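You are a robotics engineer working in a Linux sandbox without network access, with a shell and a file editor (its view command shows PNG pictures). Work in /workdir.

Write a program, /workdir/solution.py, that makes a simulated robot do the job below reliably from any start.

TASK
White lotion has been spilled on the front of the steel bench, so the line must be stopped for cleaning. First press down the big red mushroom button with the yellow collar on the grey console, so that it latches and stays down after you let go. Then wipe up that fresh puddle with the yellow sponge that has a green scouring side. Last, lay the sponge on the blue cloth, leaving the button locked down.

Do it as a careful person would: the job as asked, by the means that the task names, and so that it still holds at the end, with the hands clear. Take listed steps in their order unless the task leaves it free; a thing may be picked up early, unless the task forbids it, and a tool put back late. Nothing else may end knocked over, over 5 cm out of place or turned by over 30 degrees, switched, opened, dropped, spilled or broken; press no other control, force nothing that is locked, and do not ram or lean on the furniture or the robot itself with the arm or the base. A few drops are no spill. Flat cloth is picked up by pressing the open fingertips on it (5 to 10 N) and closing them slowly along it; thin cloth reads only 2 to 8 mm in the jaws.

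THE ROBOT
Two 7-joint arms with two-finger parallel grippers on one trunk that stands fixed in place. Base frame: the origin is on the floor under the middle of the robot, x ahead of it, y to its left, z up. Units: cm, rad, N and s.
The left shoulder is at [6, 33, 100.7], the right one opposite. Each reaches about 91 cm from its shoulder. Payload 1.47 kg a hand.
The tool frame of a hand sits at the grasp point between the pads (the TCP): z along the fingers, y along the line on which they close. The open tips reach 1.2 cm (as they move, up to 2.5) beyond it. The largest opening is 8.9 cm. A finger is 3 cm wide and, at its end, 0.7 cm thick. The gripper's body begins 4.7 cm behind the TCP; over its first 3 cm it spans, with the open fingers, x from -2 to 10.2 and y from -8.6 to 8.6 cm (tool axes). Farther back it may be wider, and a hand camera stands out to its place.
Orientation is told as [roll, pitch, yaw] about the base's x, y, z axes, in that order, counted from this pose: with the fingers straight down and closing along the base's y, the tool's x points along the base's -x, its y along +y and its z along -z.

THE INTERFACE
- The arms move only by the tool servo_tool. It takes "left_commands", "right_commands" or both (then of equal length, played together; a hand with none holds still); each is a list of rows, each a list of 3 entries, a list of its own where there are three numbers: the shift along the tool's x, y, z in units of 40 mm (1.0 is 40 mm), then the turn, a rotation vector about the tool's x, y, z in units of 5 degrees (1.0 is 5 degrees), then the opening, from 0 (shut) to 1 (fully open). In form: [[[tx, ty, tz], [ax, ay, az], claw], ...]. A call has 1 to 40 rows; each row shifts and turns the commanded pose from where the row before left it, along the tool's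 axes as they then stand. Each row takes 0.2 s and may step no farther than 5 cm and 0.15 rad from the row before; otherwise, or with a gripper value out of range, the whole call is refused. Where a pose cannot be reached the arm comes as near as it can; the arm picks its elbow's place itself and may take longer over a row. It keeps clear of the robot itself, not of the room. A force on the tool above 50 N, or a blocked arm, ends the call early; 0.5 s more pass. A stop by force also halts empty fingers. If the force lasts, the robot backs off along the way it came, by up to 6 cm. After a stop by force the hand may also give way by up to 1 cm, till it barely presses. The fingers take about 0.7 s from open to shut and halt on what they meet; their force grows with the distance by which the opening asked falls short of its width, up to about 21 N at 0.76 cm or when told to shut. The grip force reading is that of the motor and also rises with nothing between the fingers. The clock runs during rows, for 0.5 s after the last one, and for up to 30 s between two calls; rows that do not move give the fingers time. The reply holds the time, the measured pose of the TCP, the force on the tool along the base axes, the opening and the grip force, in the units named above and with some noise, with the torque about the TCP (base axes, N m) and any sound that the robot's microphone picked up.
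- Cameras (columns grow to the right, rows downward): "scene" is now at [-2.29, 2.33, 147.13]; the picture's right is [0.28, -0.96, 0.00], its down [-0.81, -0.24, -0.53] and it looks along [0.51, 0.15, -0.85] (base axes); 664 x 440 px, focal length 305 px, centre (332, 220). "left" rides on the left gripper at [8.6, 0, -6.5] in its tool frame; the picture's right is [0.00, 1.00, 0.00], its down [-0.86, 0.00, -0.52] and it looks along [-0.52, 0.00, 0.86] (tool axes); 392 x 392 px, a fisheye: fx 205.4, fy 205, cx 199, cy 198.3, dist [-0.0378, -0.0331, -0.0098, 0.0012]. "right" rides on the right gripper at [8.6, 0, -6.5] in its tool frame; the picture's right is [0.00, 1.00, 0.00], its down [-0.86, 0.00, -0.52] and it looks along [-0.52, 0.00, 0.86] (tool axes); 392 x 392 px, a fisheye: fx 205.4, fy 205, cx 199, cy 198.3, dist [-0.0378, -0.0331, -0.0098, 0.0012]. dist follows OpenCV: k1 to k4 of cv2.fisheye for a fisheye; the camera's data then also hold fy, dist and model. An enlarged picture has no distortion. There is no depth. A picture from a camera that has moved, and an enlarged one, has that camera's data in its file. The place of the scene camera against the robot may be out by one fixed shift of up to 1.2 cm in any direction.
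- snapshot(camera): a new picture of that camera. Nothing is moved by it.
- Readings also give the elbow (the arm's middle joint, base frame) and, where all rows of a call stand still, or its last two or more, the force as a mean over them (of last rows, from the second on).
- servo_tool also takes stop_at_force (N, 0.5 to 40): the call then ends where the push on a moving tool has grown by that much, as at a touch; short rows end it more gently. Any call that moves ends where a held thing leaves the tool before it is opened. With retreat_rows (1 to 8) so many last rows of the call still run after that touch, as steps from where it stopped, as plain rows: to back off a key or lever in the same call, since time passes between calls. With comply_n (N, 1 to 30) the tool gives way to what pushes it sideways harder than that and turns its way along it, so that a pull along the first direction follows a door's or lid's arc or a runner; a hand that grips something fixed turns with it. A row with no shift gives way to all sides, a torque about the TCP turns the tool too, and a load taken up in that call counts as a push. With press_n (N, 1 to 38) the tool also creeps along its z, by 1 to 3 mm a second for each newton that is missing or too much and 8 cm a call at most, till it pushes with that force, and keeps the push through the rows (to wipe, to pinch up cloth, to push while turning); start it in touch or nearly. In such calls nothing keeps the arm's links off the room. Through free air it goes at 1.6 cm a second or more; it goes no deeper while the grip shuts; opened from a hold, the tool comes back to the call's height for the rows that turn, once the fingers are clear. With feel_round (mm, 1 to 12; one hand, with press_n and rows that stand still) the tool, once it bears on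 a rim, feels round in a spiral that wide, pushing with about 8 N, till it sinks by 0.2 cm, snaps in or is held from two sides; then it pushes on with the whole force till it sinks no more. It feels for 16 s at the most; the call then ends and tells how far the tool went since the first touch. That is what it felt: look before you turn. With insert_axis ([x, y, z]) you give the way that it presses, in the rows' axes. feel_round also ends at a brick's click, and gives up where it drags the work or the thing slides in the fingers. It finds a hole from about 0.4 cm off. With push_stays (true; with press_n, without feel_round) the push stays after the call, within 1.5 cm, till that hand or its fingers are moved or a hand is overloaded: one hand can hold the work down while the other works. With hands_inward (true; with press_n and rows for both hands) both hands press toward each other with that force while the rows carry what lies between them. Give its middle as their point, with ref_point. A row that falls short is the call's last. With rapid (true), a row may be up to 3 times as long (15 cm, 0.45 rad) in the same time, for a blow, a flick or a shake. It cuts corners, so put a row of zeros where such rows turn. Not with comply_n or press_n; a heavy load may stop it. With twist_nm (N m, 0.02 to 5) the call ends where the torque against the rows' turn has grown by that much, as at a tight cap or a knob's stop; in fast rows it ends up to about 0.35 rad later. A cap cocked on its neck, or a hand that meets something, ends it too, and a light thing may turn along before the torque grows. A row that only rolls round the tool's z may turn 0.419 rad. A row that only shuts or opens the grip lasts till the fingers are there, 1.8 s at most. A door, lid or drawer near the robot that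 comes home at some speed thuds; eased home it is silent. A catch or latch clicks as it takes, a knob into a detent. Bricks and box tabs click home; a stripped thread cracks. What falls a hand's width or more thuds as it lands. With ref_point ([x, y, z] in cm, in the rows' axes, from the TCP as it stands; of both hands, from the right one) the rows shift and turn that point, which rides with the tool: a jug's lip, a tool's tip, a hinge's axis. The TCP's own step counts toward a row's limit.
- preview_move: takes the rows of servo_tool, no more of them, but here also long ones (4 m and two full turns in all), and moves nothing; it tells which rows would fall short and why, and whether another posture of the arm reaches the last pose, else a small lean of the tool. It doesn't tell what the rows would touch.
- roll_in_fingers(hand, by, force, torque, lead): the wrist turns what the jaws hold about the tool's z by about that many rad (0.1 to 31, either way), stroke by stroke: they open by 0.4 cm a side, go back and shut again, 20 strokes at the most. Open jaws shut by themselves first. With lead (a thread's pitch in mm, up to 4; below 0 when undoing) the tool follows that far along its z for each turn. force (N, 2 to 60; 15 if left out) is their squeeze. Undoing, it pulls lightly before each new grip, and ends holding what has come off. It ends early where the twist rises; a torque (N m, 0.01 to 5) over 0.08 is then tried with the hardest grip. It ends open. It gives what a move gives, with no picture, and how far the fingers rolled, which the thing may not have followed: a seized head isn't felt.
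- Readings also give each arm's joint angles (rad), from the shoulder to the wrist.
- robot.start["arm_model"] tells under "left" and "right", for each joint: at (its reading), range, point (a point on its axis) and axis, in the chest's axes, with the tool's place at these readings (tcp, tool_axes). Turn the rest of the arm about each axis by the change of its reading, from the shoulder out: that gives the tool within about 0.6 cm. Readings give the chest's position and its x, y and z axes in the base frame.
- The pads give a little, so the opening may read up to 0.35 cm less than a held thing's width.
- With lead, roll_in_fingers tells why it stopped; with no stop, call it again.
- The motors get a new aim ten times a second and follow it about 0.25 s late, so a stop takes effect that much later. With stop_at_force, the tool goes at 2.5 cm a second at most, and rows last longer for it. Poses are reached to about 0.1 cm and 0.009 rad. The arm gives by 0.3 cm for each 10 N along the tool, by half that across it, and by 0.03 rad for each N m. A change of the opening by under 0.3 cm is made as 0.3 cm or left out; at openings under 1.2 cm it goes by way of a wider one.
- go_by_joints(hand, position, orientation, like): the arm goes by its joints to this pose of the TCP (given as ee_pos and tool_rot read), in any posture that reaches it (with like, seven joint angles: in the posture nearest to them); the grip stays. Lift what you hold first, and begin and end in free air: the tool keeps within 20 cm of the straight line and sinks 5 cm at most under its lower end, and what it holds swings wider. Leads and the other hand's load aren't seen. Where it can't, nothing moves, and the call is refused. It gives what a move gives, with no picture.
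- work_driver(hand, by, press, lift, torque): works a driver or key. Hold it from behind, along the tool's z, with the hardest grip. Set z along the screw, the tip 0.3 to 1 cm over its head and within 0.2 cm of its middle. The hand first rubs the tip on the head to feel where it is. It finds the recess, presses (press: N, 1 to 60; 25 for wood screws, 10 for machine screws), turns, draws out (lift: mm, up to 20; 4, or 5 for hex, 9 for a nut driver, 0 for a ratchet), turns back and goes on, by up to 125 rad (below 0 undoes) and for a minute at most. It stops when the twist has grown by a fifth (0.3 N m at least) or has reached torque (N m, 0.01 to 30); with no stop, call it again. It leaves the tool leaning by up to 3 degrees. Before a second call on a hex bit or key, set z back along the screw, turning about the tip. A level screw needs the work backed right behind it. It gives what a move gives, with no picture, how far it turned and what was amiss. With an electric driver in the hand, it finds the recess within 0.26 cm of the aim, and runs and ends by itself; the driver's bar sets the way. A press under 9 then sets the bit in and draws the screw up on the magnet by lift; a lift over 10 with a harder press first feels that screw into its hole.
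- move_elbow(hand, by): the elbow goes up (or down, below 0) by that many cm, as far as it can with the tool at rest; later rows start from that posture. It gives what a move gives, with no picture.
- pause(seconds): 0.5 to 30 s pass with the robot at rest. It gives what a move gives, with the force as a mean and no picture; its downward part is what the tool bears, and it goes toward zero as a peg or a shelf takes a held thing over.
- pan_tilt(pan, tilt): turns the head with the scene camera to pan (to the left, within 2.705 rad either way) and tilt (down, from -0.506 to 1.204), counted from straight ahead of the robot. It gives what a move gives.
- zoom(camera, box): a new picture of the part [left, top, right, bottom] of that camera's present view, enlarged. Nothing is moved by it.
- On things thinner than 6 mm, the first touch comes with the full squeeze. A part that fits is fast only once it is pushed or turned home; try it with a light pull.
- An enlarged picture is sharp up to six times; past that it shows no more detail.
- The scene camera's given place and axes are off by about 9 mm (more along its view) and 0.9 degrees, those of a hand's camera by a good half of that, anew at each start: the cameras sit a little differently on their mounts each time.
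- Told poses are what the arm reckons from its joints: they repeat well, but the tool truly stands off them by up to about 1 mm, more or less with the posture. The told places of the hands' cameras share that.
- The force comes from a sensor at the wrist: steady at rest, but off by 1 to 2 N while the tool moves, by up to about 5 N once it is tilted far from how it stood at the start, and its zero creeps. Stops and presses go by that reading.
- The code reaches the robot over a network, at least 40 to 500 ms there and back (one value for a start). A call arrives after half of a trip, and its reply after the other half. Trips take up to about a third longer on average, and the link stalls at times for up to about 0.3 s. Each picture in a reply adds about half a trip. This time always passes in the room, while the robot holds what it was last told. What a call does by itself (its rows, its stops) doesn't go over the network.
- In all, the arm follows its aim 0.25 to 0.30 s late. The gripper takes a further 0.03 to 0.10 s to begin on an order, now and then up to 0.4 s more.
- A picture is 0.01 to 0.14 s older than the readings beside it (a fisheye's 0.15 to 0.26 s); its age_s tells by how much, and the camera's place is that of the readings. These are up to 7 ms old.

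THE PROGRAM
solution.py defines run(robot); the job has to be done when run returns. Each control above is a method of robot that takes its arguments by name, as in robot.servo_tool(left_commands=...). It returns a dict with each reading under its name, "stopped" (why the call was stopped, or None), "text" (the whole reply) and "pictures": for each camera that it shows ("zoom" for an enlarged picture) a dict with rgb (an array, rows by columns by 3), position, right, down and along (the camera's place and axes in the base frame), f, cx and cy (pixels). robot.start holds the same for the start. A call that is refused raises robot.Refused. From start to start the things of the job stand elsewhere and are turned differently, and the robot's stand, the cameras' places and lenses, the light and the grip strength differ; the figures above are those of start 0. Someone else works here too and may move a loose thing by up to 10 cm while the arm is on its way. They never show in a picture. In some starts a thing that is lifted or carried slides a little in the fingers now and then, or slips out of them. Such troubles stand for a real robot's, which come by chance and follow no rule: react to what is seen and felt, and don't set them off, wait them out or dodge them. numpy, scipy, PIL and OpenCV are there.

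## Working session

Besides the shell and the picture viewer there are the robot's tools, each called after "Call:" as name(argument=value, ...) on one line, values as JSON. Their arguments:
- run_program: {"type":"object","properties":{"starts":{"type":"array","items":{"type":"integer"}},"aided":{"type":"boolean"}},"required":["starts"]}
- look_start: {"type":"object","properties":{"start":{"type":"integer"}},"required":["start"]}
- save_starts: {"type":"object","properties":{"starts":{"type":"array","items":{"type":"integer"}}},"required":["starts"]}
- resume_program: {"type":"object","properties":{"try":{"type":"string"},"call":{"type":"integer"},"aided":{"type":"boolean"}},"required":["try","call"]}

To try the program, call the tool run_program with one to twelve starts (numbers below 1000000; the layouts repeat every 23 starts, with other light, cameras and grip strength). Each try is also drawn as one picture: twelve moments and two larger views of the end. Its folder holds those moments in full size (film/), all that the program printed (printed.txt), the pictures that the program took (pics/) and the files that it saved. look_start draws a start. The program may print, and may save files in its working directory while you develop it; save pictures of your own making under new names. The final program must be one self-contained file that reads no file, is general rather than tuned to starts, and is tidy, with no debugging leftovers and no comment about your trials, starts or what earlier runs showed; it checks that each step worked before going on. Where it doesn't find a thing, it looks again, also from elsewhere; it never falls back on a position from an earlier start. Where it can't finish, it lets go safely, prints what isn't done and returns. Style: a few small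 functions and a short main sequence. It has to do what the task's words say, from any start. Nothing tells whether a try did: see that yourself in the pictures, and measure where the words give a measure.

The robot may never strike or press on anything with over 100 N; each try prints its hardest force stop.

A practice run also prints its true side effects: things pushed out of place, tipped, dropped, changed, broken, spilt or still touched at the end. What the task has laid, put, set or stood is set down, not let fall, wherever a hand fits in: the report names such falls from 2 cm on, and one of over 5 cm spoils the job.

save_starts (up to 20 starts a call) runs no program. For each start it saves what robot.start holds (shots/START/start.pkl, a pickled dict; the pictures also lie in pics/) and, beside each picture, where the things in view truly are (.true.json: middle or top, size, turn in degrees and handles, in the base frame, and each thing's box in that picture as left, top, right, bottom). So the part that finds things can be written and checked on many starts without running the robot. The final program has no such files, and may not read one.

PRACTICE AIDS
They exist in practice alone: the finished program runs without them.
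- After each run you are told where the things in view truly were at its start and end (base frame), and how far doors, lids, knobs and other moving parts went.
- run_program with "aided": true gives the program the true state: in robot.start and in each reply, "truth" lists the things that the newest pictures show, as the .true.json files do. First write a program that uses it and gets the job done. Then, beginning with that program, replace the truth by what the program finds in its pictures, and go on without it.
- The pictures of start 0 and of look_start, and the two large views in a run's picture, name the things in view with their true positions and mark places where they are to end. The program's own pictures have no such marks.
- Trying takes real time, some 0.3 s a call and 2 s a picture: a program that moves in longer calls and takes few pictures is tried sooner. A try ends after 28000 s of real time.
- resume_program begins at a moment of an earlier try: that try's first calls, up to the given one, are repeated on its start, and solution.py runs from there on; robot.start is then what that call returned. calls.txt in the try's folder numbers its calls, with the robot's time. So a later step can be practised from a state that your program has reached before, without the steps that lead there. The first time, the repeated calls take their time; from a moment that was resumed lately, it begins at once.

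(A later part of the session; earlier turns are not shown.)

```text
truly, at the end (base frame, cm): emergency stop button middle [66.5, -32.5, 92.8], slid to 0.8 (shut 0.0, open 0.8); sponge middle [36.5, -19.1, 86.5]; wiping cloth middle [36.3, -18.2, 84.9], its own corners [[25.6, -8.6, 85.0], [26.4, -28.3, 84.9], [46.3, -27.6, 84.9], [45.5, -7.8, 85.0]], 100% lying open; check scale tare button middle [52.9, 13.7, 86.7], slid to -0.0 (shut 0.0, open 0.2); pusher button middle [55.5, -41.0, 91.6], slid to -0.0 (shut 0.0, open 0.3); gripper jaw switch middle [55.5, -33.5, 92.0], turned to 0.0 degrees (shut 0.0, open 90.0); check scale middle [61.5, 19.2, 85.7], turned -90.0 degrees; packing drawer middle [40.2, 22.0, 73.8], slid to 0.0 (shut 0.0, open 34.0); jar puck middle [58.0, 37.2, 89.2], turned -87.0 degrees; main switch middle [66.5, -40.5, 92.0], turned to 90.0 degrees (shut 0.0, open 90.0); outfeed start button middle [55.5, -12.0, 91.6], slid to -0.0 (shut 0.0, open 0.3); gripper lift switch middle [55.5, -25.5, 92.0], turned to 0.0 degrees (shut 0.0, open 90.0); capper button middle [64.0, -11.5, 91.6], slid to -0.0 (shut 0.0, open 0.3); outfeed stop button middle [55.5, -18.0, 91.6], slid to -0.0 (shut 0.0, open 0.3)
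truly, parts that move: emergency stop button slides from 0 (shut) to 8 (open) mm: 0 at the start, 0 to 8 on the way, 8 at the end; check scale tare button slides from 0 (shut) to 2 (open) mm: -0 at the start, -0 to -0 on the way, -0 at the end; outfeed start button slides from 0 (shut) to 3 (open) mm: -0 at the start, -0 to -0 on the way, -0 at the end; packing drawer slides from 0 (shut) to 340 (open) mm: 0 at the start, 0 to 0 on the way, 0 at the end; outfeed stop button slides from 0 (shut) to 3 (open) mm: -0 at the start, -0 to -0 on the way, -0 at the end; capper button slides from 0 (shut) to 3 (open) mm: -0 at the start, -0 to -0 on the way, -0 at the end; pusher button slides from 0 (shut) to 3 (open) mm: -0 at the start, -0 to -0 on the way, -0 at the end; counter reset button slides from 0 (shut) to 3 (open) mm: -0 at the start, -0 to -0 on the way, -0 at the end
Done: latch the button.
Done: wipe up the puddle.
Done: lay the sponge on the cloth.

start 1015: the program ran to its end; ended at 146 s after 59 calls; force stops 0; side effects: none; picture: runs/021_start1015/film.png
truly, at the start (base frame, cm): emergency stop button middle [66.5, -22.5, 93.6], slid to 0.0 (shut 0.0, open 0.8); sponge middle [28.9, 41.9, 86.4]; wiping cloth middle [36.3, -8.2, 84.9], its own corners [[25.6, 1.5, 85.1], [26.4, -18.2, 84.9], [46.3, -17.5, 84.9], [45.5, 2.2, 85.0]], 100% lying open; pusher button middle [55.5, -31.0, 91.6], slid to -0.0 (shut 0.0, open 0.3); check scale tare button middle [52.9, 12.9, 86.7], slid to -0.0 (shut 0.0, open 0.2); gripper jaw switch middle [55.5, -23.5, 92.0], turned to 0.0 degrees (shut 0.0, open 90.0); main switch middle [66.5, -30.5, 92.0], turned to 90.0 degrees (shut 0.0, open 90.0); jar puck middle [58.0, 36.4, 89.2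], turned -87.0 degrees; outfeed start button middle [55.5, -2.0, 91.6], slid to -0.0 (shut 0.0, open 0.3)
truly, at the end (base frame, cm): emergency stop button middle [66.5, -22.5, 92.8], slid to 0.8 (shut 0.0, open 0.8); sponge middle [36.4, -8.3, 86.5]; wiping cloth middle [36.3, -8.2, 84.9], its own corners [[25.7, 1.4, 85.1], [26.4, -18.2, 84.9], [46.3, -17.6, 84.9], [45.5, 2.1, 85.0]], 100% lying open; check scale tare button middle [52.9, 12.9, 86.7], slid to -0.0 (shut 0.0, open 0.2); outfeed start button middle [55.5, -2.0, 91.6], slid to -0.0 (shut 0.0, open 0.3); check scale middle [61.5, 18.4, 85.7], turned -90.0 degrees; outfeed stop button middle [55.5, -8.0, 91.6], slid to -0.0 (shut 0.0, open 0.3); pusher button middle [55.5, -31.0, 91.6], slid to -0.0 (shut 0.0, open 0.3); jar puck middle [58.0, 36.4, 89.2], turned -87.0 degrees; capper button middle [64.0, -1.5, 91.6], slid to -0.0 (shut 0.0, open 0.3); packing drawer middle [40.2, 32.0, 73.8], slid to 0.0 (shut 0.0, open 34.0); counter reset button middle [64.0, -7.5, 91.6], slid to -0.0 (shut 0.0, open 0.3); gripper lift switch middle [55.5, -15.5, 92.0], turned to 0.0 degrees (shut 0.0, open 90.0); gripper jaw switch middle [55.5, -23.5, 92.0], turned to 0.0 degrees (shut 0.0, open 90.0); main switch middle [66.5, -30.5, 92.0], turned to 90.0 degrees (shut 0.0, open 90.0); press lever middle [80.5, 12.2, 115.0], turned to -0.0 degrees (shut 0.0, open 90.0)
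truly, parts that move: emergency stop button slides from 0 (shut) to 8 (open) mm: 0 at the start, 0 to 8 on the way, 8 at the end; pusher button slides from 0 (shut) to 3 (open) mm: -0 at the start, -0 to -0 on the way, -0 at the end; check scale tare button slides from 0 (shut) to 2 (open) mm: -0 at the start, -0 to -0 on the way, -0 at the end; gripper jaw switch turns from 0 (shut) to 90 (open) degrees: 0 at the start, 0 to 0 on the way, 0 at the end; main switch turns from 0 (shut) to 90 (open) degrees: 90 at the start, 90 to 90 on the way, 90 at the end; outfeed start button slides from 0 (shut) to 3 (open) mm: -0 at the start, -0 to -0 on the way, -0 at the end; gripper lift switch turns from 0 (shut) to 90 (open) degrees: 0 at the start, 0 to 0 on the way, 0 at the end; outfeed speed dial turns from 0 (shut) to 120 (open) degrees: 60 at the start, 60 to 60 on the way, 60 at the end
Done: latch the button.
Done: wipe up the puddle.
Done: lay the sponge on the cloth.

start 1016: the program ran to its end; ended at 153 s after 66 calls; force stops 0; side effects: none; picture: runs/021_start1016/film.png
truly, at the start (base frame, cm): emergency stop button middle [71.5, -27.5, 93.6], slid to 0.0 (shut 0.0, open 0.8); sponge middle [42.7, 23.9, 86.4]; wiping cloth middle [41.3, -13.2, 84.9], its own corners [[30.6, -3.5, 85.1], [31.4, -23.2, 84.9], [51.3, -22.5, 84.9], [50.5, -2.8, 85.0]], 100% lying open; outfeed start button middle [60.5, -7.0, 91.6], slid to -0.0 (shut 0.0, open 0.3); outfeed stop button middle [60.5, -13.0, 91.6], slid to -0.0 (shut 0.0, open 0.3); check scale middle [66.5, 19.3, 85.7], turned -90.0 degrees; capper button middle [69.0, -6.5, 91.6], slid to -0.0 (shut 0.0, open 0.3); pusher button middle [60.5, -36.0, 91.6], slid to -0.0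 (shut 0.0, open 0.3); packing drawer middle [45.2, 27.0, 73.8], slid to 0.0 (shut 0.0, open 34.0); gripper lift switch middle [60.5, -20.5, 92.0], turned to 0.0 degrees (shut 0.0, open 90.0); jar puck middle [63.0, 37.3, 89.2], turned -87.0 degrees; counter reset button middle [69.0, -12.5, 91.6], slid to -0.0 (shut 0.0, open 0.3)
truly, at the end (base frame, cm): emergency stop button middle [71.5, -27.5, 92.8], slid to 0.8 (shut 0.0, open 0.8); sponge middle [41.8, -13.5, 86.5]; wiping cloth middle [41.3, -13.2, 84.9], its own corners [[30.6, -3.6, 85.1], [31.5, -23.3, 84.9], [51.3, -22.6, 84.9], [50.5, -2.9, 85.0]], 100% lying open; check scale tare button middle [57.9, 13.8, 86.7], slid to -0.0 (shut 0.0, open 0.2); pusher button middle [60.5, -36.0, 91.6], slid to -0.0 (shut 0.0, open 0.3); outfeed start button middle [60.5, -7.0, 91.6], slid to -0.0 (shut 0.0, open 0.3); check scale middle [66.5, 19.3, 85.7], turned -90.0 degrees; packing drawer middle [45.2, 27.0, 73.8], slid to 0.0 (shut 0.0, open 34.0); gripper jaw switch middle [60.5, -28.5, 92.0], turned to 0.0 degrees (shut 0.0, open 90.0); jar puck middle [63.0, 37.3, 89.2], turned -87.0 degrees; outfeed stop button middle [60.5, -13.0, 91.6], slid to -0.0 (shut 0.0, open 0.3); capper button middle [69.0, -6.5, 91.6], slid to -0.0 (shut 0.0, open 0.3)
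truly, parts that move: emergency stop button slides from 0 (shut) to 8 (open) mm: 0 at the start, 0 to 8 on the way, 8 at the end; outfeed start button slides from 0 (shut) to 3 (open) mm: -0 at the start, -0 to -0 on the way, -0 at the end; outfeed stop button slides from 0 (shut) to 3 (open) mm: -0 at the start, -0 to -0 on the way, -0 at the end; capper button slides from 0 (shut) to 3 (open) mm: -0 at the start, -0 to -0 on the way, -0 at the end; pusher button slides from 0 (shut) to 3 (open) mm: -0 at the start, -0 to -0 on the way, -0 at the end; packing drawer slides from 0 (shut) to 340 (open) mm: 0 at the start, 0 to 0 on the way, 0 at the end; gripper lift switch turns from 0 (shut) to 90 (open) degrees: 0 at the start, 0 to 0 on the way, 0 at the end; counter reset button slides from 0 (shut) to 3 (open) mm: -0 at the start, -0 to -0 on the way, -0 at the end
Done: latch the button.
Done: wipe up the puddle.
Done: lay the sponge on the cloth.

start 1017: the program ran to its end; ended at 164 s after 67 calls; force stops 0; side effects: none; picture: runs/021_start1017/film.png
truly, at the start (base frame, cm): emergency stop button middle [66.5, -27.5, 93.6], slid to 0.0 (shut 0.0, open 0.8); sponge middle [26.2, 36.1, 86.4]; wiping cloth middle [36.3, -13.2, 84.9], its own corners [[25.6, -3.5, 85.1], [26.4, -23.2, 84.9], [46.3, -22.5, 84.9], [45.5, -2.8, 85.0]], 100% lying open; jar puck middle [61.2, 27.5, 89.2], turned -87.0 degrees; jar cap middle [57.7, 42.5, 88.6], turned -50.0 degrees; check scale tare button middle [55.8, 4.0, 86.7], slid to -0.0 (shut 0.0, open 0.2); filled cream jar middle [57.7, 42.5, 86.8], turned -50.0 degrees; check scale middle [64.4, 9.5, 85.7], turned -90.0 degrees; packing drawer middle [40.2, 27.0, 73.8], slid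 to 0.0 (shut 0.0, open 34.0); pusher button middle [55.5, -36.0, 91.6], slid to -0.0 (shut 0.0, open 0.3); outfeed start button middle [55.5, -7.0, 91.6], slid to -0.0 (shut 0.0, open 0.3); jar cap middle [58.7, 51.0, 88.6], turned -90.0 degrees; filled cream jar middle [58.7, 51.0, 86.8], turned -90.0 degrees; capper button middle [64.0, -6.5, 91.6], slid to -0.0 (shut 0.0, open 0.3); press ram middle [81.0, 11.0, 103.3], slid to -0.0 (shut 0.0, open 5.6); gripper jaw switch middle [55.5, -28.5, 92.0], turned to 0.0 degrees (shut 0.0, open 90.0)
truly, at the end (base frame, cm): emergency stop button middle [66.5, -27.5, 92.8], slid to 0.8 (shut 0.0, open 0.8); sponge middle [36.9, -12.9, 86.5]; wiping cloth middle [36.3, -13.2, 84.9], its own corners [[25.7, -3.6, 85.0], [26.4, -23.2, 84.9], [46.3, -22.6, 84.9], [45.5, -2.8, 85.0]], 100% lying open; check scale tare button middle [55.8, 4.0, 86.7], slid to -0.0 (shut 0.0, open 0.2); pusher button middle [55.5, -36.0, 91.6], slid to -0.0 (shut 0.0, open 0.3); outfeed start button middle [55.5, -7.0, 91.6], slid to -0.0 (shut 0.0, open 0.3); jar puck middle [61.2, 27.5, 89.2], turned -87.0 degrees; gripper jaw switch middle [55.5, -28.5, 92.0], turned to 0.0 degrees (shut 0.0, open 90.0); check scale middle [64.4, 9.5, 85.7], turned -90.0 degrees; packing drawer middle [40.2, 27.0, 73.8], slid to 0.0 (shut 0.0, open 34.0); outfeed stop button middle [55.5, -13.0, 91.6], slid to -0.0 (shut 0.0, open 0.3); jar cap middle [57.7, 42.5, 88.6], turned -50.0 degrees; capper button middle [64.0, -6.5, 91.6], slid to -0.0 (shut 0.0, open 0.3); main switch middle [66.5, -35.5, 92.0], turned to 90.0 degrees (shut 0.0, open 90.0); filled cream jar middle [57.7, 42.5, 86.8], turned -50.0 degrees; counter reset button middle [64.0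, -12.5, 91.6], slid to -0.0 (shut 0.0, open 0.3)
truly, parts that move: emergency stop button slides from 0 (shut) to 8 (open) mm: 0 at the start, 0 to 8 on the way, 8 at the end; check scale tare button slides from 0 (shut) to 2 (open) mm: -0 at the start, -0 to -0 on the way, -0 at the end; packing drawer slides from 0 (shut) to 340 (open) mm: 0 at the start, 0 to 0 on the way, 0 at the end; pusher button slides from 0 (shut) to 3 (open) mm: -0 at the start, -0 to -0 on the way, -0 at the end; outfeed start button slides from 0 (shut) to 3 (open) mm: -0 at the start, -0 to -0 on the way, -0 at the end; capper button slides from 0 (shut) to 3 (open) mm: -0 at the start, -0 to -0 on the way, -0 at the end; press ram slides from 0 (shut) to 56 (open) mm: -0 at the start, -0 to -0 on the way, -0 at the end; gripper jaw switch turns from 0 (shut) to 90 (open) degrees: 0 at the start, 0 to 0 on the way, 0 at the end
Done: latch the button.
Done: wipe up the puddle.
Done: lay the sponge on the cloth.

start 1018: the program ran to its end; ended at 155 s after 66 calls; force stops 0; side effects: none; picture: runs/021_start1018/film.png
truly, at the start (base frame, cm): emergency stop button middle [66.5, -22.5, 93.6], slid to 0.0 (shut 0.0, open 0.8); sponge middle [35.0, 35.8, 86.4]; wiping cloth middle [36.3, -8.2, 84.9], its own corners [[25.6, 1.5, 85.1], [26.4, -18.2, 84.9], [46.3, -17.5, 84.9], [45.5, 2.2, 85.0]], 100% lying open; check scale tare button middle [52.9, 17.2, 86.7], slid to -0.0 (shut 0.0, open 0.2); outfeed start button middle [55.5, -2.0, 91.6], slid to -0.0 (shut 0.0, open 0.3); check scale middle [61.5, 22.7, 85.7], turned -90.0 degrees; pusher button middle [55.5, -31.0, 91.6], slid to -0.0 (shut 0.0, open 0.3); jar puck middle [58.0, 40.7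, 89.2], turned -87.0 degrees; outfeed stop button middle [55.5, -8.0, 91.6], slid to -0.0 (shut 0.0, open 0.3); packing drawer middle [40.2, 32.0, 73.8], slid to 0.0 (shut 0.0, open 34.0)
truly, at the end (base frame, cm): emergency stop button middle [66.5, -22.5, 92.8], slid to 0.8 (shut 0.0, open 0.8); sponge middle [36.9, -8.0, 86.5]; wiping cloth middle [36.3, -8.2, 84.9], its own corners [[25.7, 1.4, 85.1], [26.4, -18.3, 84.9], [46.3, -17.6, 84.9], [45.5, 2.2, 85.0]], 100% lying open; check scale tare button middle [52.9, 17.2, 86.7], slid to -0.0 (shut 0.0, open 0.2); outfeed start button middle [55.5, -2.0, 91.6], slid to -0.0 (shut 0.0, open 0.3); outfeed stop button middle [55.5, -8.0, 91.6], slid to -0.0 (shut 0.0, open 0.3); check scale middle [61.5, 22.7, 85.7], turned -90.0 degrees; pusher button middle [55.5, -31.0, 91.6], slid to -0.0 (shut 0.0, open 0.3); capper button middle [64.0, -1.5, 91.6], slid to -0.0 (shut 0.0, open 0.3); jar puck middle [58.0, 40.7, 89.2], turned -87.0 degrees; packing drawer middle [40.2, 32.0, 73.8], slid to 0.0 (shut 0.0, open 34.0); counter reset button middle [64.0, -7.5, 91.6], slid to -0.0 (shut 0.0, open 0.3); gripper lift switch middle [55.5, -15.5, 92.0], turned to 0.0 degrees (shut 0.0, open 90.0); gripper jaw switch middle [55.5, -23.5, 92.0], turned to 0.0 degrees (shut 0.0, open 90.0); main switch middle [66.5, -30.5, 92.0], turned to 90.0 degrees (shut 0.0, open 90.0); press lever middle [80.5, 12.2, 115.0], turned to -0.0 degrees (shut 0.0, open 90.0)
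truly, parts that move: emergency stop button slides from 0 (shut) to 8 (open) mm: 0 at the start, 0 to 8 on the way, 8 at the end; check scale tare button slides from 0 (shut) to 2 (open) mm: -0 at the start, -0 to -0 on the way, -0 at the end; outfeed start button slides from 0 (shut) to 3 (open) mm: -0 at the start, -0 to -0 on the way, -0 at the end; pusher button slides from 0 (shut) to 3 (open) mm: -0 at the start, -0 to -0 on the way, -0 at the end; outfeed stop button slides from 0 (shut) to 3 (open) mm: -0 at the start, -0 to -0 on the way, -0 at the end; packing drawer slides from 0 (shut) to 340 (open) mm: 0 at the start, 0 to 0 on the way, 0 at the end; gripper jaw switch turns from 0 (shut) to 90 (open) degrees: 0 at the start, 0 to 0 on the way, 0 at the end; main switch turns from 0 (shut) to 90 (open) degrees: 90 at the start, 90 to 90 on the way, 90 at the end
Done: latch the button.
Done: wipe up the puddle.
Done: lay the sponge on the cloth.

start 1019: the program ran to its end; ended at 141 s after 59 calls; force stops 0; side effects: none; picture: runs/021_start1019/film.png
truly, at the start (base frame, cm): emergency stop button middle [66.5, -27.5, 93.6], slid to 0.0 (shut 0.0, open 0.8); sponge middle [42.4, 37.8, 86.4]; wiping cloth middle [36.3, -13.2, 84.9], its own corners [[25.6, -3.5, 85.1], [26.4, -23.2, 84.9], [46.3, -22.5, 84.9], [45.5, -2.8, 85.0]], 100% lying open; outfeed start button middle [55.5, -7.0, 91.6], slid to -0.0 (shut 0.0, open 0.3); gripper lift switch middle [55.5, -20.5, 92.0], turned to 0.0 degrees (shut 0.0, open 90.0); outfeed stop button middle [55.5, -13.0, 91.6], slid to -0.0 (shut 0.0, open 0.3); check scale middle [61.5, 25.6, 85.7], turned -90.0 degrees; gripper jaw switch middle [55.5, -28.5, 92.0], turned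 to 0.0 degrees (shut 0.0, open 90.0); packing drawer middle [40.2, 27.0, 73.8], slid to 0.0 (shut 0.0, open 34.0); capper button middle [64.0, -6.5, 91.6], slid to -0.0 (shut 0.0, open 0.3); pusher button middle [55.5, -36.0, 91.6], slid to -0.0 (shut 0.0, open 0.3); counter reset button middle [64.0, -12.5, 91.6], slid to -0.0 (shut 0.0, open 0.3); outfeed speed dial middle [66.5, -19.5, 92.0], turned to 60.0 degrees (shut 0.0, open 120.0); jar puck middle [58.0, 43.6, 89.2], turned -87.0 degrees; press lever middle [80.5, 7.2, 115.0], turned to -0.0 degrees (shut 0.0, open 90.0)
truly, at the end (base frame, cm): emergency stop button middle [66.5, -27.5, 92.8], slid to 0.8 (shut 0.0, open 0.8); sponge middle [37.0, -13.2, 86.5]; wiping cloth middle [36.3, -13.2, 84.9], its own corners [[25.6, -3.5, 85.0], [26.4, -23.2, 84.9], [46.3, -22.5, 84.9], [45.5, -2.8, 85.0]], 100% lying open; check scale tare button middle [52.9, 20.1, 86.7], slid to -0.0 (shut 0.0, open 0.2); pusher button middle [55.5, -36.0, 91.6], slid to -0.0 (shut 0.0, open 0.3); outfeed start button middle [55.5, -7.0, 91.6], slid to -0.0 (shut 0.0, open 0.3); check scale middle [61.5, 25.6, 85.7], turned -90.0 degrees; gripper jaw switch middle [55.5, -28.5, 92.0], turned to 0.0 degrees (shut 0.0, open 90.0); packing drawer middle [40.2, 27.0, 73.8], slid to 0.0 (shut 0.0, open 34.0); outfeed stop button middle [55.5, -13.0, 91.6], slid to -0.0 (shut 0.0, open 0.3); capper button middle [64.0, -6.5, 91.6], slid to -0.0 (shut 0.0, open 0.3); main switch middle [66.5, -35.5, 92.0], turned to 90.0 degrees (shut 0.0, open 90.0); jar puck middle [58.0, 43.6, 89.2], turned -87.0 degrees; counter reset button middle [64.0, -12.5, 91.6], slid to -0.0 (shut 0.0, open 0.3)
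truly, parts that move: emergency stop button slides from 0 (shut) to 8 (open) mm: 0 at the start, 0 to 8 on the way, 8 at the end; outfeed start button slides from 0 (shut) to 3 (open) mm: -0 at the start, -0 to -0 on the way, -0 at the end; gripper lift switch turns from 0 (shut) to 90 (open) degrees: 0 at the start, 0 to 0 on the way, 0 at the end; outfeed stop button slides from 0 (shut) to 3 (open) mm: -0 at the start, -0 to -0 on the way, -0 at the end; gripper jaw switch turns from 0 (shut) to 90 (open) degrees: 0 at the start, 0 to 0 on the way, 0 at the end; packing drawer slides from 0 (shut) to 340 (open) mm: 0 at the start, 0 to 0 on the way, 0 at the end; capper button slides from 0 (shut) to 3 (open) mm: -0 at the start, -0 to -0 on the way, -0 at the end; pusher button slides from 0 (shut) to 3 (open) mm: -0 at the start, -0 to -0 on the way, -0 at the end
Done: latch the button.
Done: wipe up the puddle.
Done: lay the sponge on the cloth.

start 1020: the program ran to its end; ended at 140 s after 58 calls; force stops 0; side effects: none; picture: runs/021_start1020/film.png
truly, at the start (base frame, cm): emergency stop button middle [66.5, -27.5, 93.6], slid to 0.0 (shut 0.0, open 0.8); sponge middle [38.3, 23.3, 86.4]; wiping cloth middle [36.3, -13.2, 84.9], its own corners [[25.6, -3.5, 85.1], [26.4, -23.2, 84.9], [46.3, -22.5, 84.9], [45.5, -2.8, 85.0]], 100% lying open; check scale tare button middle [52.9, 16.7, 86.7], slid to -0.0 (shut 0.0, open 0.2); outfeed start button middle [55.5, -7.0, 91.6], slid to -0.0 (shut 0.0, open 0.3); check scale middle [61.5, 22.2, 85.7], turned -90.0 degrees; pusher button middle [55.5, -36.0, 91.6], slid to -0.0 (shut 0.0, open 0.3); outfeed stop button middle [55.5, -13.0, 91.6], slid to -0.0 (shut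 0.0, open 0.3); capper button middle [64.0, -6.5, 91.6], slid to -0.0 (shut 0.0, open 0.3); packing drawer middle [40.2, 27.0, 73.8], slid to 0.0 (shut 0.0, open 34.0); jar puck middle [58.0, 40.2, 89.2], turned -87.0 degrees; press lever middle [80.5, 7.2, 115.0], turned to -0.0 degrees (shut 0.0, open 90.0); counter reset button middle [64.0, -12.5, 91.6], slid to -0.0 (shut 0.0, open 0.3)
truly, at the end (base frame, cm): emergency stop button middle [66.5, -27.5, 92.8], slid to 0.8 (shut 0.0, open 0.8); sponge middle [36.5, -13.0, 86.5]; wiping cloth middle [36.2, -13.2, 84.9], its own corners [[25.6, -3.5, 85.0], [26.4, -23.2, 84.9], [46.3, -22.5, 84.9], [45.4, -2.8, 85.0]], 100% lying open; check scale tare button middle [52.9, 16.7, 86.7], slid to -0.0 (shut 0.0, open 0.2); pusher button middle [55.5, -36.0, 91.6], slid to -0.0 (shut 0.0, open 0.3); outfeed start button middle [55.5, -7.0, 91.6], slid to -0.0 (shut 0.0, open 0.3); check scale middle [61.5, 22.2, 85.7], turned -90.0 degrees; gripper jaw switch middle [55.5, -28.5, 92.0], turned to 0.0 degrees (shut 0.0, open 90.0); packing drawer middle [40.2, 27.0, 73.8], slid to 0.0 (shut 0.0, open 34.0); outfeed stop button middle [55.5, -13.0, 91.6], slid to -0.0 (shut 0.0, open 0.3); jar puck middle [58.0, 40.2, 89.2], turned -87.0 degrees; capper button middle [64.0, -6.5, 91.6], slid to -0.0 (shut 0.0, open 0.3); main switch middle [66.5, -35.5, 92.0], turned to 90.0 degrees (shut 0.0, open 90.0); counter reset button middle [64.0, -12.5, 91.6], slid to -0.0 (shut 0.0, open 0.3)
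truly, parts that move: emergency stop button slides from 0 (shut) to 8 (open) mm: 0 at the start, 0 to 8 on the way, 8 at the end; check scale tare button slides from 0 (shut) to 2 (open) mm: -0 at the start, -0 to -0 on the way, -0 at the end; outfeed start button slides from 0 (shut) to 3 (open) mm: -0 at the start, -0 to -0 on the way, -0 at the end; pusher button slides from 0 (shut) to 3 (open) mm: -0 at the start, -0 to -0 on the way, -0 at the end; outfeed stop button slides from 0 (shut) to 3 (open) mm: -0 at the start, -0 to -0 on the way, -0 at the end; capper button slides from 0 (shut) to 3 (open) mm: -0 at the start, -0 to -0 on the way, -0 at the end; packing drawer slides from 0 (shut) to 340 (open) mm: 0 at the start, 0 to 0 on the way, 0 at the end; press lever turns from 0 (shut) to 90 (open) degrees: -0 at the start, -0 to -0 on the way, -0 at the end
Done: latch the button.
Done: wipe up the puddle.
Done: lay the sponge on the cloth.

start 1021: the program ran to its end; ended at 154 s after 68 calls; force stops 0; side effects: none; picture: runs/021_start1021/film.png
truly, at the start (base frame, cm): emergency stop button middle [71.5, -27.5, 93.6], slid to 0.0 (shut 0.0, open 0.8); sponge middle [42.0, 37.2, 86.4]; wiping cloth middle [41.3, -13.2, 84.9], its own corners [[30.6, -3.5, 85.1], [31.4, -23.2, 84.9], [51.3, -22.5, 84.9], [50.5, -2.8, 85.0]], 100% lying open; pusher button middle [60.5, -36.0, 91.6], slid to -0.0 (shut 0.0, open 0.3); gripper jaw switch middle [60.5, -28.5, 92.0], turned to 0.0 degrees (shut 0.0, open 90.0); outfeed start button middle [60.5, -7.0, 91.6], slid to -0.0 (shut 0.0, open 0.3); jar puck middle [66.1, 27.5, 89.2], turned -87.0 degrees
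truly, at the end (base frame, cm): emergency stop button middle [71.5, -27.5, 92.8], slid to 0.8 (shut 0.0, open 0.8); sponge middle [41.0, -13.6, 86.5]; wiping cloth middle [41.3, -13.2, 84.9], its own corners [[30.6, -3.6, 85.1], [31.4, -23.2, 84.9], [51.3, -22.5, 84.9], [50.5, -2.8, 85.0]], 100% lying open; check scale tare button middle [60.9, 4.0, 86.7], slid to -0.0 (shut 0.0, open 0.2); pusher button middle [60.5, -36.0, 91.6], slid to -0.0 (shut 0.0, open 0.3); outfeed start button middle [60.5, -7.0, 91.6], slid to -0.0 (shut 0.0, open 0.3); jar puck middle [66.1, 27.5, 89.2], turned -87.0 degrees; packing drawer middle [45.2, 27.0, 73.8], slid to 0.0 (shut 0.0, open 34.0); gripper jaw switch middle [60.5, -28.5, 92.0], turned to 0.0 degrees (shut 0.0, open 90.0); check scale middle [69.5, 9.5, 85.7], turned -90.0 degrees; outfeed stop button middle [60.5, -13.0, 91.6], slid to -0.0 (shut 0.0, open 0.3); jar cap middle [62.6, 42.5, 88.6], turned -50.0 degrees
truly, parts that move: emergency stop button slides from 0 (shut) to 8 (open) mm: 0 at the start, 0 to 8 on the way, 8 at the end; pusher button slides from 0 (shut) to 3 (open) mm: -0 at the start, -0 to -0 on the way, -0 at the end; gripper jaw switch turns from 0 (shut) to 90 (open) degrees: 0 at the start, 0 to 0 on the way, 0 at the end; outfeed start button slides from 0 (shut) to 3 (open) mm: -0 at the start, -0 to -0 on the way, -0 at the end; gripper lift switch turns from 0 (shut) to 90 (open) degrees: 0 at the start, 0 to 0 on the way, 0 at the end; outfeed speed dial turns from 0 (shut) to 120 (open) degrees: 60 at the start, 60 to 60 on the way, 60 at the end; main switch turns from 0 (shut) to 90 (open) degrees: 90 at the start, 90 to 90 on the way, 90 at the end; outfeed stop button slides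 from 0 (shut) to 3 (open) mm: -0 at the start, -0 to -0 on the way, -0 at the end
Done: latch the button.
Done: wipe up the puddle.
Done: lay the sponge on the cloth.

start 1022: the program ran to its end; ended at 168 s after 67 calls; force stops 0; side effects: none; picture: runs/021_start1022/film.png
truly, at the start (base frame, cm): emergency stop button middle [66.5, -32.5, 93.6], slid to 0.0 (shut 0.0, open 0.8); sponge middle [36.0, 25.7, 86.4]; wiping cloth middle [36.3, -18.2, 84.9], its own corners [[25.6, -8.5, 85.1], [26.4, -28.2, 84.9], [46.3, -27.5, 84.9], [45.5, -7.8, 85.0]], 100% lying open; check scale tare button middle [52.9, 13.2, 86.7], slid to -0.0 (shut 0.0, open 0.2); outfeed start button middle [55.5, -12.0, 91.6], slid to -0.0 (shut 0.0, open 0.3); check scale middle [61.5, 18.7, 85.7], turned -90.0 degrees; outfeed stop button middle [55.5, -18.0, 91.6], slid to -0.0 (shut 0.0, open 0.3); pusher button middle [55.5, -41.0, 91.6], slid to -0.0 (shut 0.0, open 0.3); capper button middle [64.0, -11.5, 91.6], slid to -0.0 (shut 0.0, open 0.3); counter reset button middle [64.0, -17.5, 91.6], slid to -0.0 (shut 0.0, open 0.3); packing drawer middle [40.2, 22.0, 73.8], slid to 0.0 (shut 0.0, open 34.0); press lever middle [80.5, 2.2, 115.0], turned to -0.0 degrees (shut 0.0, open 90.0); gripper lift switch middle [55.5, -25.5, 92.0], turned to 0.0 degrees (shut 0.0, open 90.0); gripper jaw switch middle [55.5, -33.5, 92.0], turned to 0.0 degrees (shut 0.0, open 90.0); jar puck middle [58.0, 36.7, 89.2], turned -87.0 degrees; press ram middle [81.0, 6.0, 103.3], slid to -0.0 (shut 0.0, open 5.6)
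truly, at the end (base frame, cm): emergency stop button middle [66.5, -32.5, 92.8], slid to 0.8 (shut 0.0, open 0.8); sponge middle [36.4, -19.1, 86.5]; wiping cloth middle [36.3, -18.2, 84.9], its own corners [[25.6, -8.6, 85.0], [26.4, -28.3, 84.9], [46.3, -27.6, 84.9], [45.5, -7.8, 85.0]], 100% lying open; check scale tare button middle [52.9, 13.2, 86.7], slid to -0.0 (shut 0.0, open 0.2); pusher button middle [55.5, -41.0, 91.6], slid to -0.0 (shut 0.0, open 0.3); gripper jaw switch middle [55.5, -33.5, 92.0], turned to 0.0 degrees (shut 0.0, open 90.0); check scale middle [61.5, 18.7, 85.7], turned -90.0 degrees; jar puck middle [58.0, 36.7, 89.2], turned -87.0 degrees; packing drawer middle [40.2, 22.0, 73.8], slid to 0.0 (shut 0.0, open 34.0); main switch middle [66.5, -40.5, 92.0], turned to 90.0 degrees (shut 0.0, open 90.0); outfeed start button middle [55.5, -12.0, 91.6], slid to -0.0 (shut 0.0, open 0.3); gripper lift switch middle [55.5, -25.5, 92.0], turned to 0.0 degrees (shut 0.0, open 90.0); outfeed stop button middle [55.5, -18.0, 91.6], slid to -0.0 (shut 0.0, open 0.3); capper button middle [64.0, -11.5, 91.6], slid to -0.0 (shut 0.0, open 0.3)
truly, parts that move: emergency stop button slides from 0 (shut) to 8 (open) mm: 0 at the start, 0 to 8 on the way, 8 at the end; check scale tare button slides from 0 (shut) to 2 (open) mm: -0 at the start, -0 to -0 on the way, -0 at the end; outfeed start button slides from 0 (shut) to 3 (open) mm: -0 at the start, -0 to -0 on the way, -0 at the end; outfeed stop button slides from 0 (shut) to 3 (open) mm: -0 at the start, -0 to -0 on the way, -0 at the end; pusher button slides from 0 (shut) to 3 (open) mm: -0 at the start, -0 to -0 on the way, -0 at the end; capper button slides from 0 (shut) to 3 (open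) mm: -0 at the start, -0 to -0 on the way, -0 at the end; counter reset button slides from 0 (shut) to 3 (open) mm: -0 at the start, -0 to -0 on the way, -0 at the end; packing drawer slides from 0 (shut) to 340 (open) mm: 0 at the start, 0 to 0 on the way, 0 at the end
Done: latch the button.
Done: wipe up the puddle.
Done: lay the sponge on the cloth.
```

```bash
cd /workdir && cat dev/mont.py; L=""; for d in runs/021_*; do L="$L $(ls $d/pics/*zoom.png | tail -1)"; echo $d $(ls $d/pics/*zoom.png | wc -l); done; python3 dev/mont.py dev/a.png 4 $L; python3 -c "
from PIL import Image; print(Image.open('dev/a.png').size)"; ls runs/021_start202 runs/021_start202/film
```

```text
import sys
from PIL import Image, ImageDraw
out, cols, *fs = sys.argv[1:]
cols=int(cols)
ims=[Image.open(f).convert('RGB') for f in fs]
w=max(i.width for i in ims); h=max(i.height for i in ims)
W=Image.new('RGB',(w*cols,h*((len(ims)+cols-1)//cols)))
for k,(i,f) in enumerate(zip(ims,fs)):
    ImageDraw.Draw(i).text((3,3),f.replace('runs/','').replace('/pics',''),fill='red'); W.paste(i,(w*(k%cols),h*(k//cols)))
W.save(out)
runs/021_start1012 3
runs/021_start1013 4
runs/021_start1015 2
runs/021_start1016 3
runs/021_start1017 3
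runs/021_start1018 3
runs/021_start1019 2
runs/021_start1020 2
runs/021_start1021 3
runs/021_start1022 3
runs/021_start202 3
runs/021_start255 3
(2656, 1320)
runs/021_start202:
calls.txt
film
film.png
pics
printed.txt
solution.py

runs/021_start202/film:
00_0s.png
01_22s.png
02_37s.png
03_38s.png
04_61s.png
05_83s.png
06_89s.png
07_105s.png
08_111s.png
09_134s.png
10_134s.png
11_152s.png
```

View /workdir/dev/a.png

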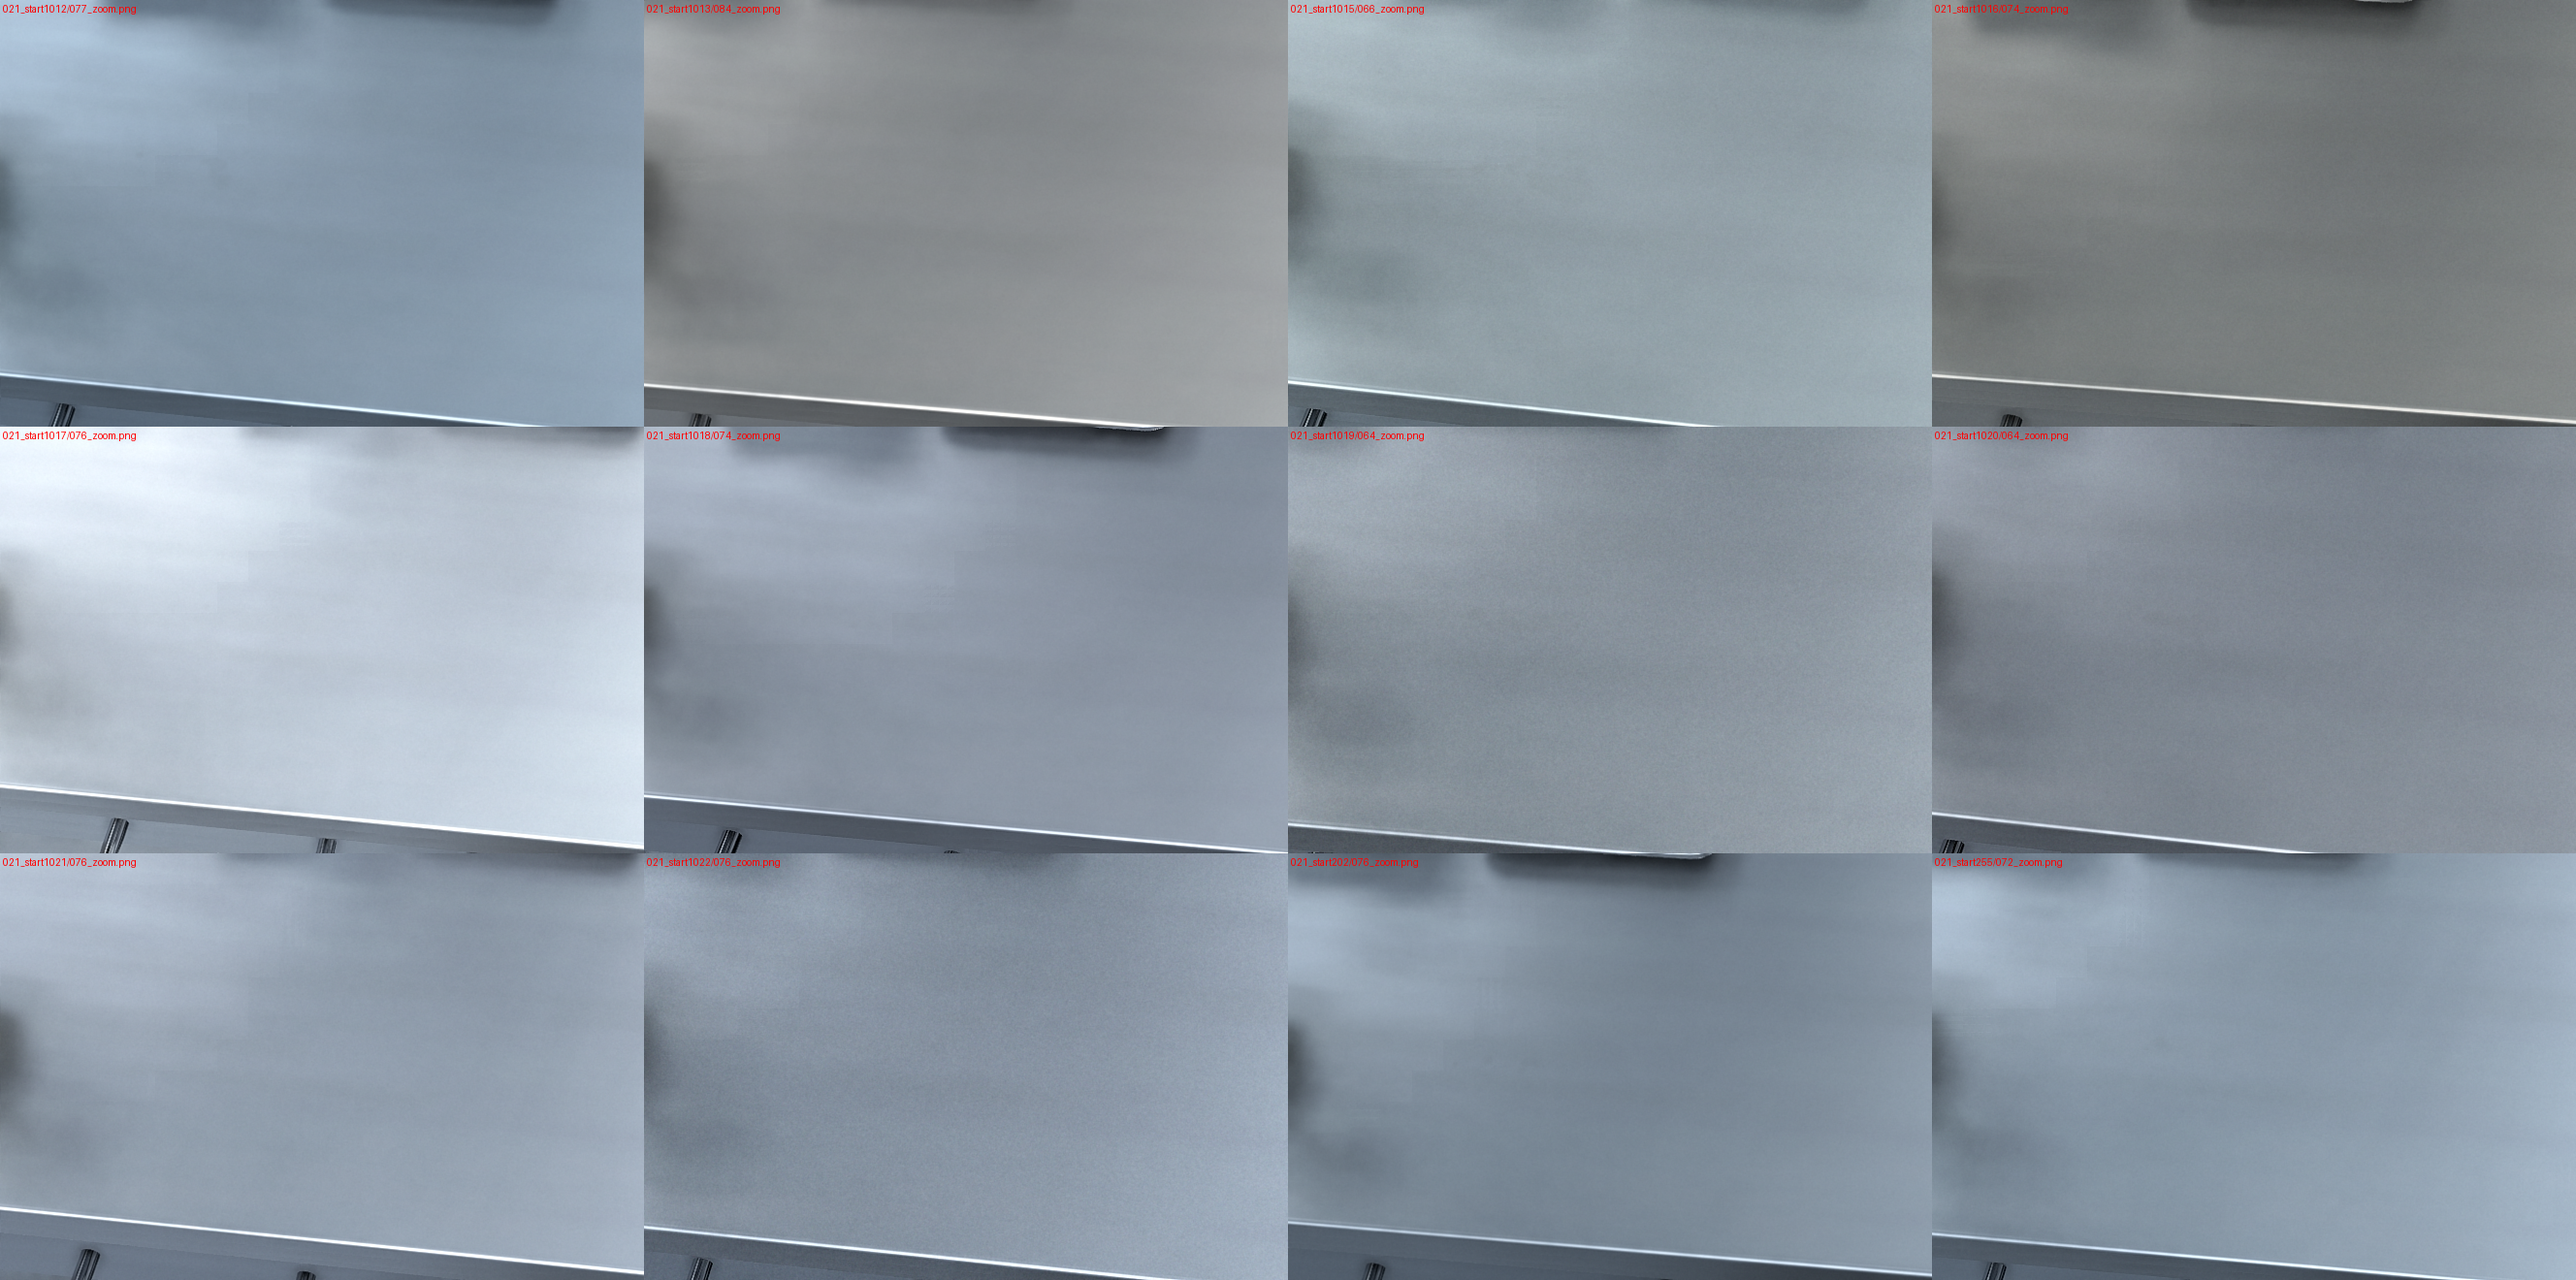

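```bash
cd /workdir && L=""; for d in runs/021_*; do L="$L $(ls $d/film/*.png | tail -1)"; done; python3 dev/mont.py dev/a.png 4 $L; python3 -c "
from PIL import Image; print(Image.open('dev/a.png').size)"; cat runs/021_start1013/calls.txt | cut -c1-150 | tail -60
```

```text
(2560, 1200)
17 42.8 s snapshot
18 43.0 s snapshot
19 43.5 s snapshot
20 43.7 s snapshot
21 48.7 s servo_tool
22 48.9 s snapshot
23 50.2 s servo_tool
24 50.4 s snapshot
25 57.2 s servo_tool
26 58.1 s servo_tool
27 58.2 s snapshot
28 60.6 s servo_tool
29 62.0 s servo_tool
30 66.9 s servo_tool
31 70.2 s servo_tool
32 71.6 s servo_tool
33 80.3 s servo_tool
34 89.0 s servo_tool
35 90.2 s servo_tool
36 91.7 s servo_tool
37 94.2 s servo_tool
38 94.3 s snapshot
39 94.5 s zoom
40 94.8 s snapshot
41 97.4 s servo_tool
42 100.8 s servo_tool
43 102.0 s servo_tool
44 110.7 s servo_tool
45 112.0 s servo_tool
46 113.5 s servo_tool
47 115.8 s servo_tool
48 116.0 s snapshot
49 116.2 s zoom
50 116.5 s snapshot
51 119.2 s servo_tool
52 122.8 s servo_tool
53 124.1 s servo_tool
54 132.7 s servo_tool
55 135.2 s servo_tool
56 136.7 s servo_tool
57 139.0 s servo_tool
58 139.2 s snapshot
59 139.4 s zoom
60 139.7 s snapshot
61 143.2 s servo_tool
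62 146.8 s servo_tool
63 148.1 s servo_tool
64 156.8 s servo_tool
65 158.2 s servo_tool
66 160.9 s servo_tool
67 161.1 s snapshot
68 161.3 s zoom
69 161.5 s snapshot
70 167.9 s servo_tool
71 168.1 s snapshot
72 171.6 s servo_tool
73 173.9 s servo_tool
74 176.0 s servo_tool
75 176.2 s snapshot
76 179.5 s servo_tool
```

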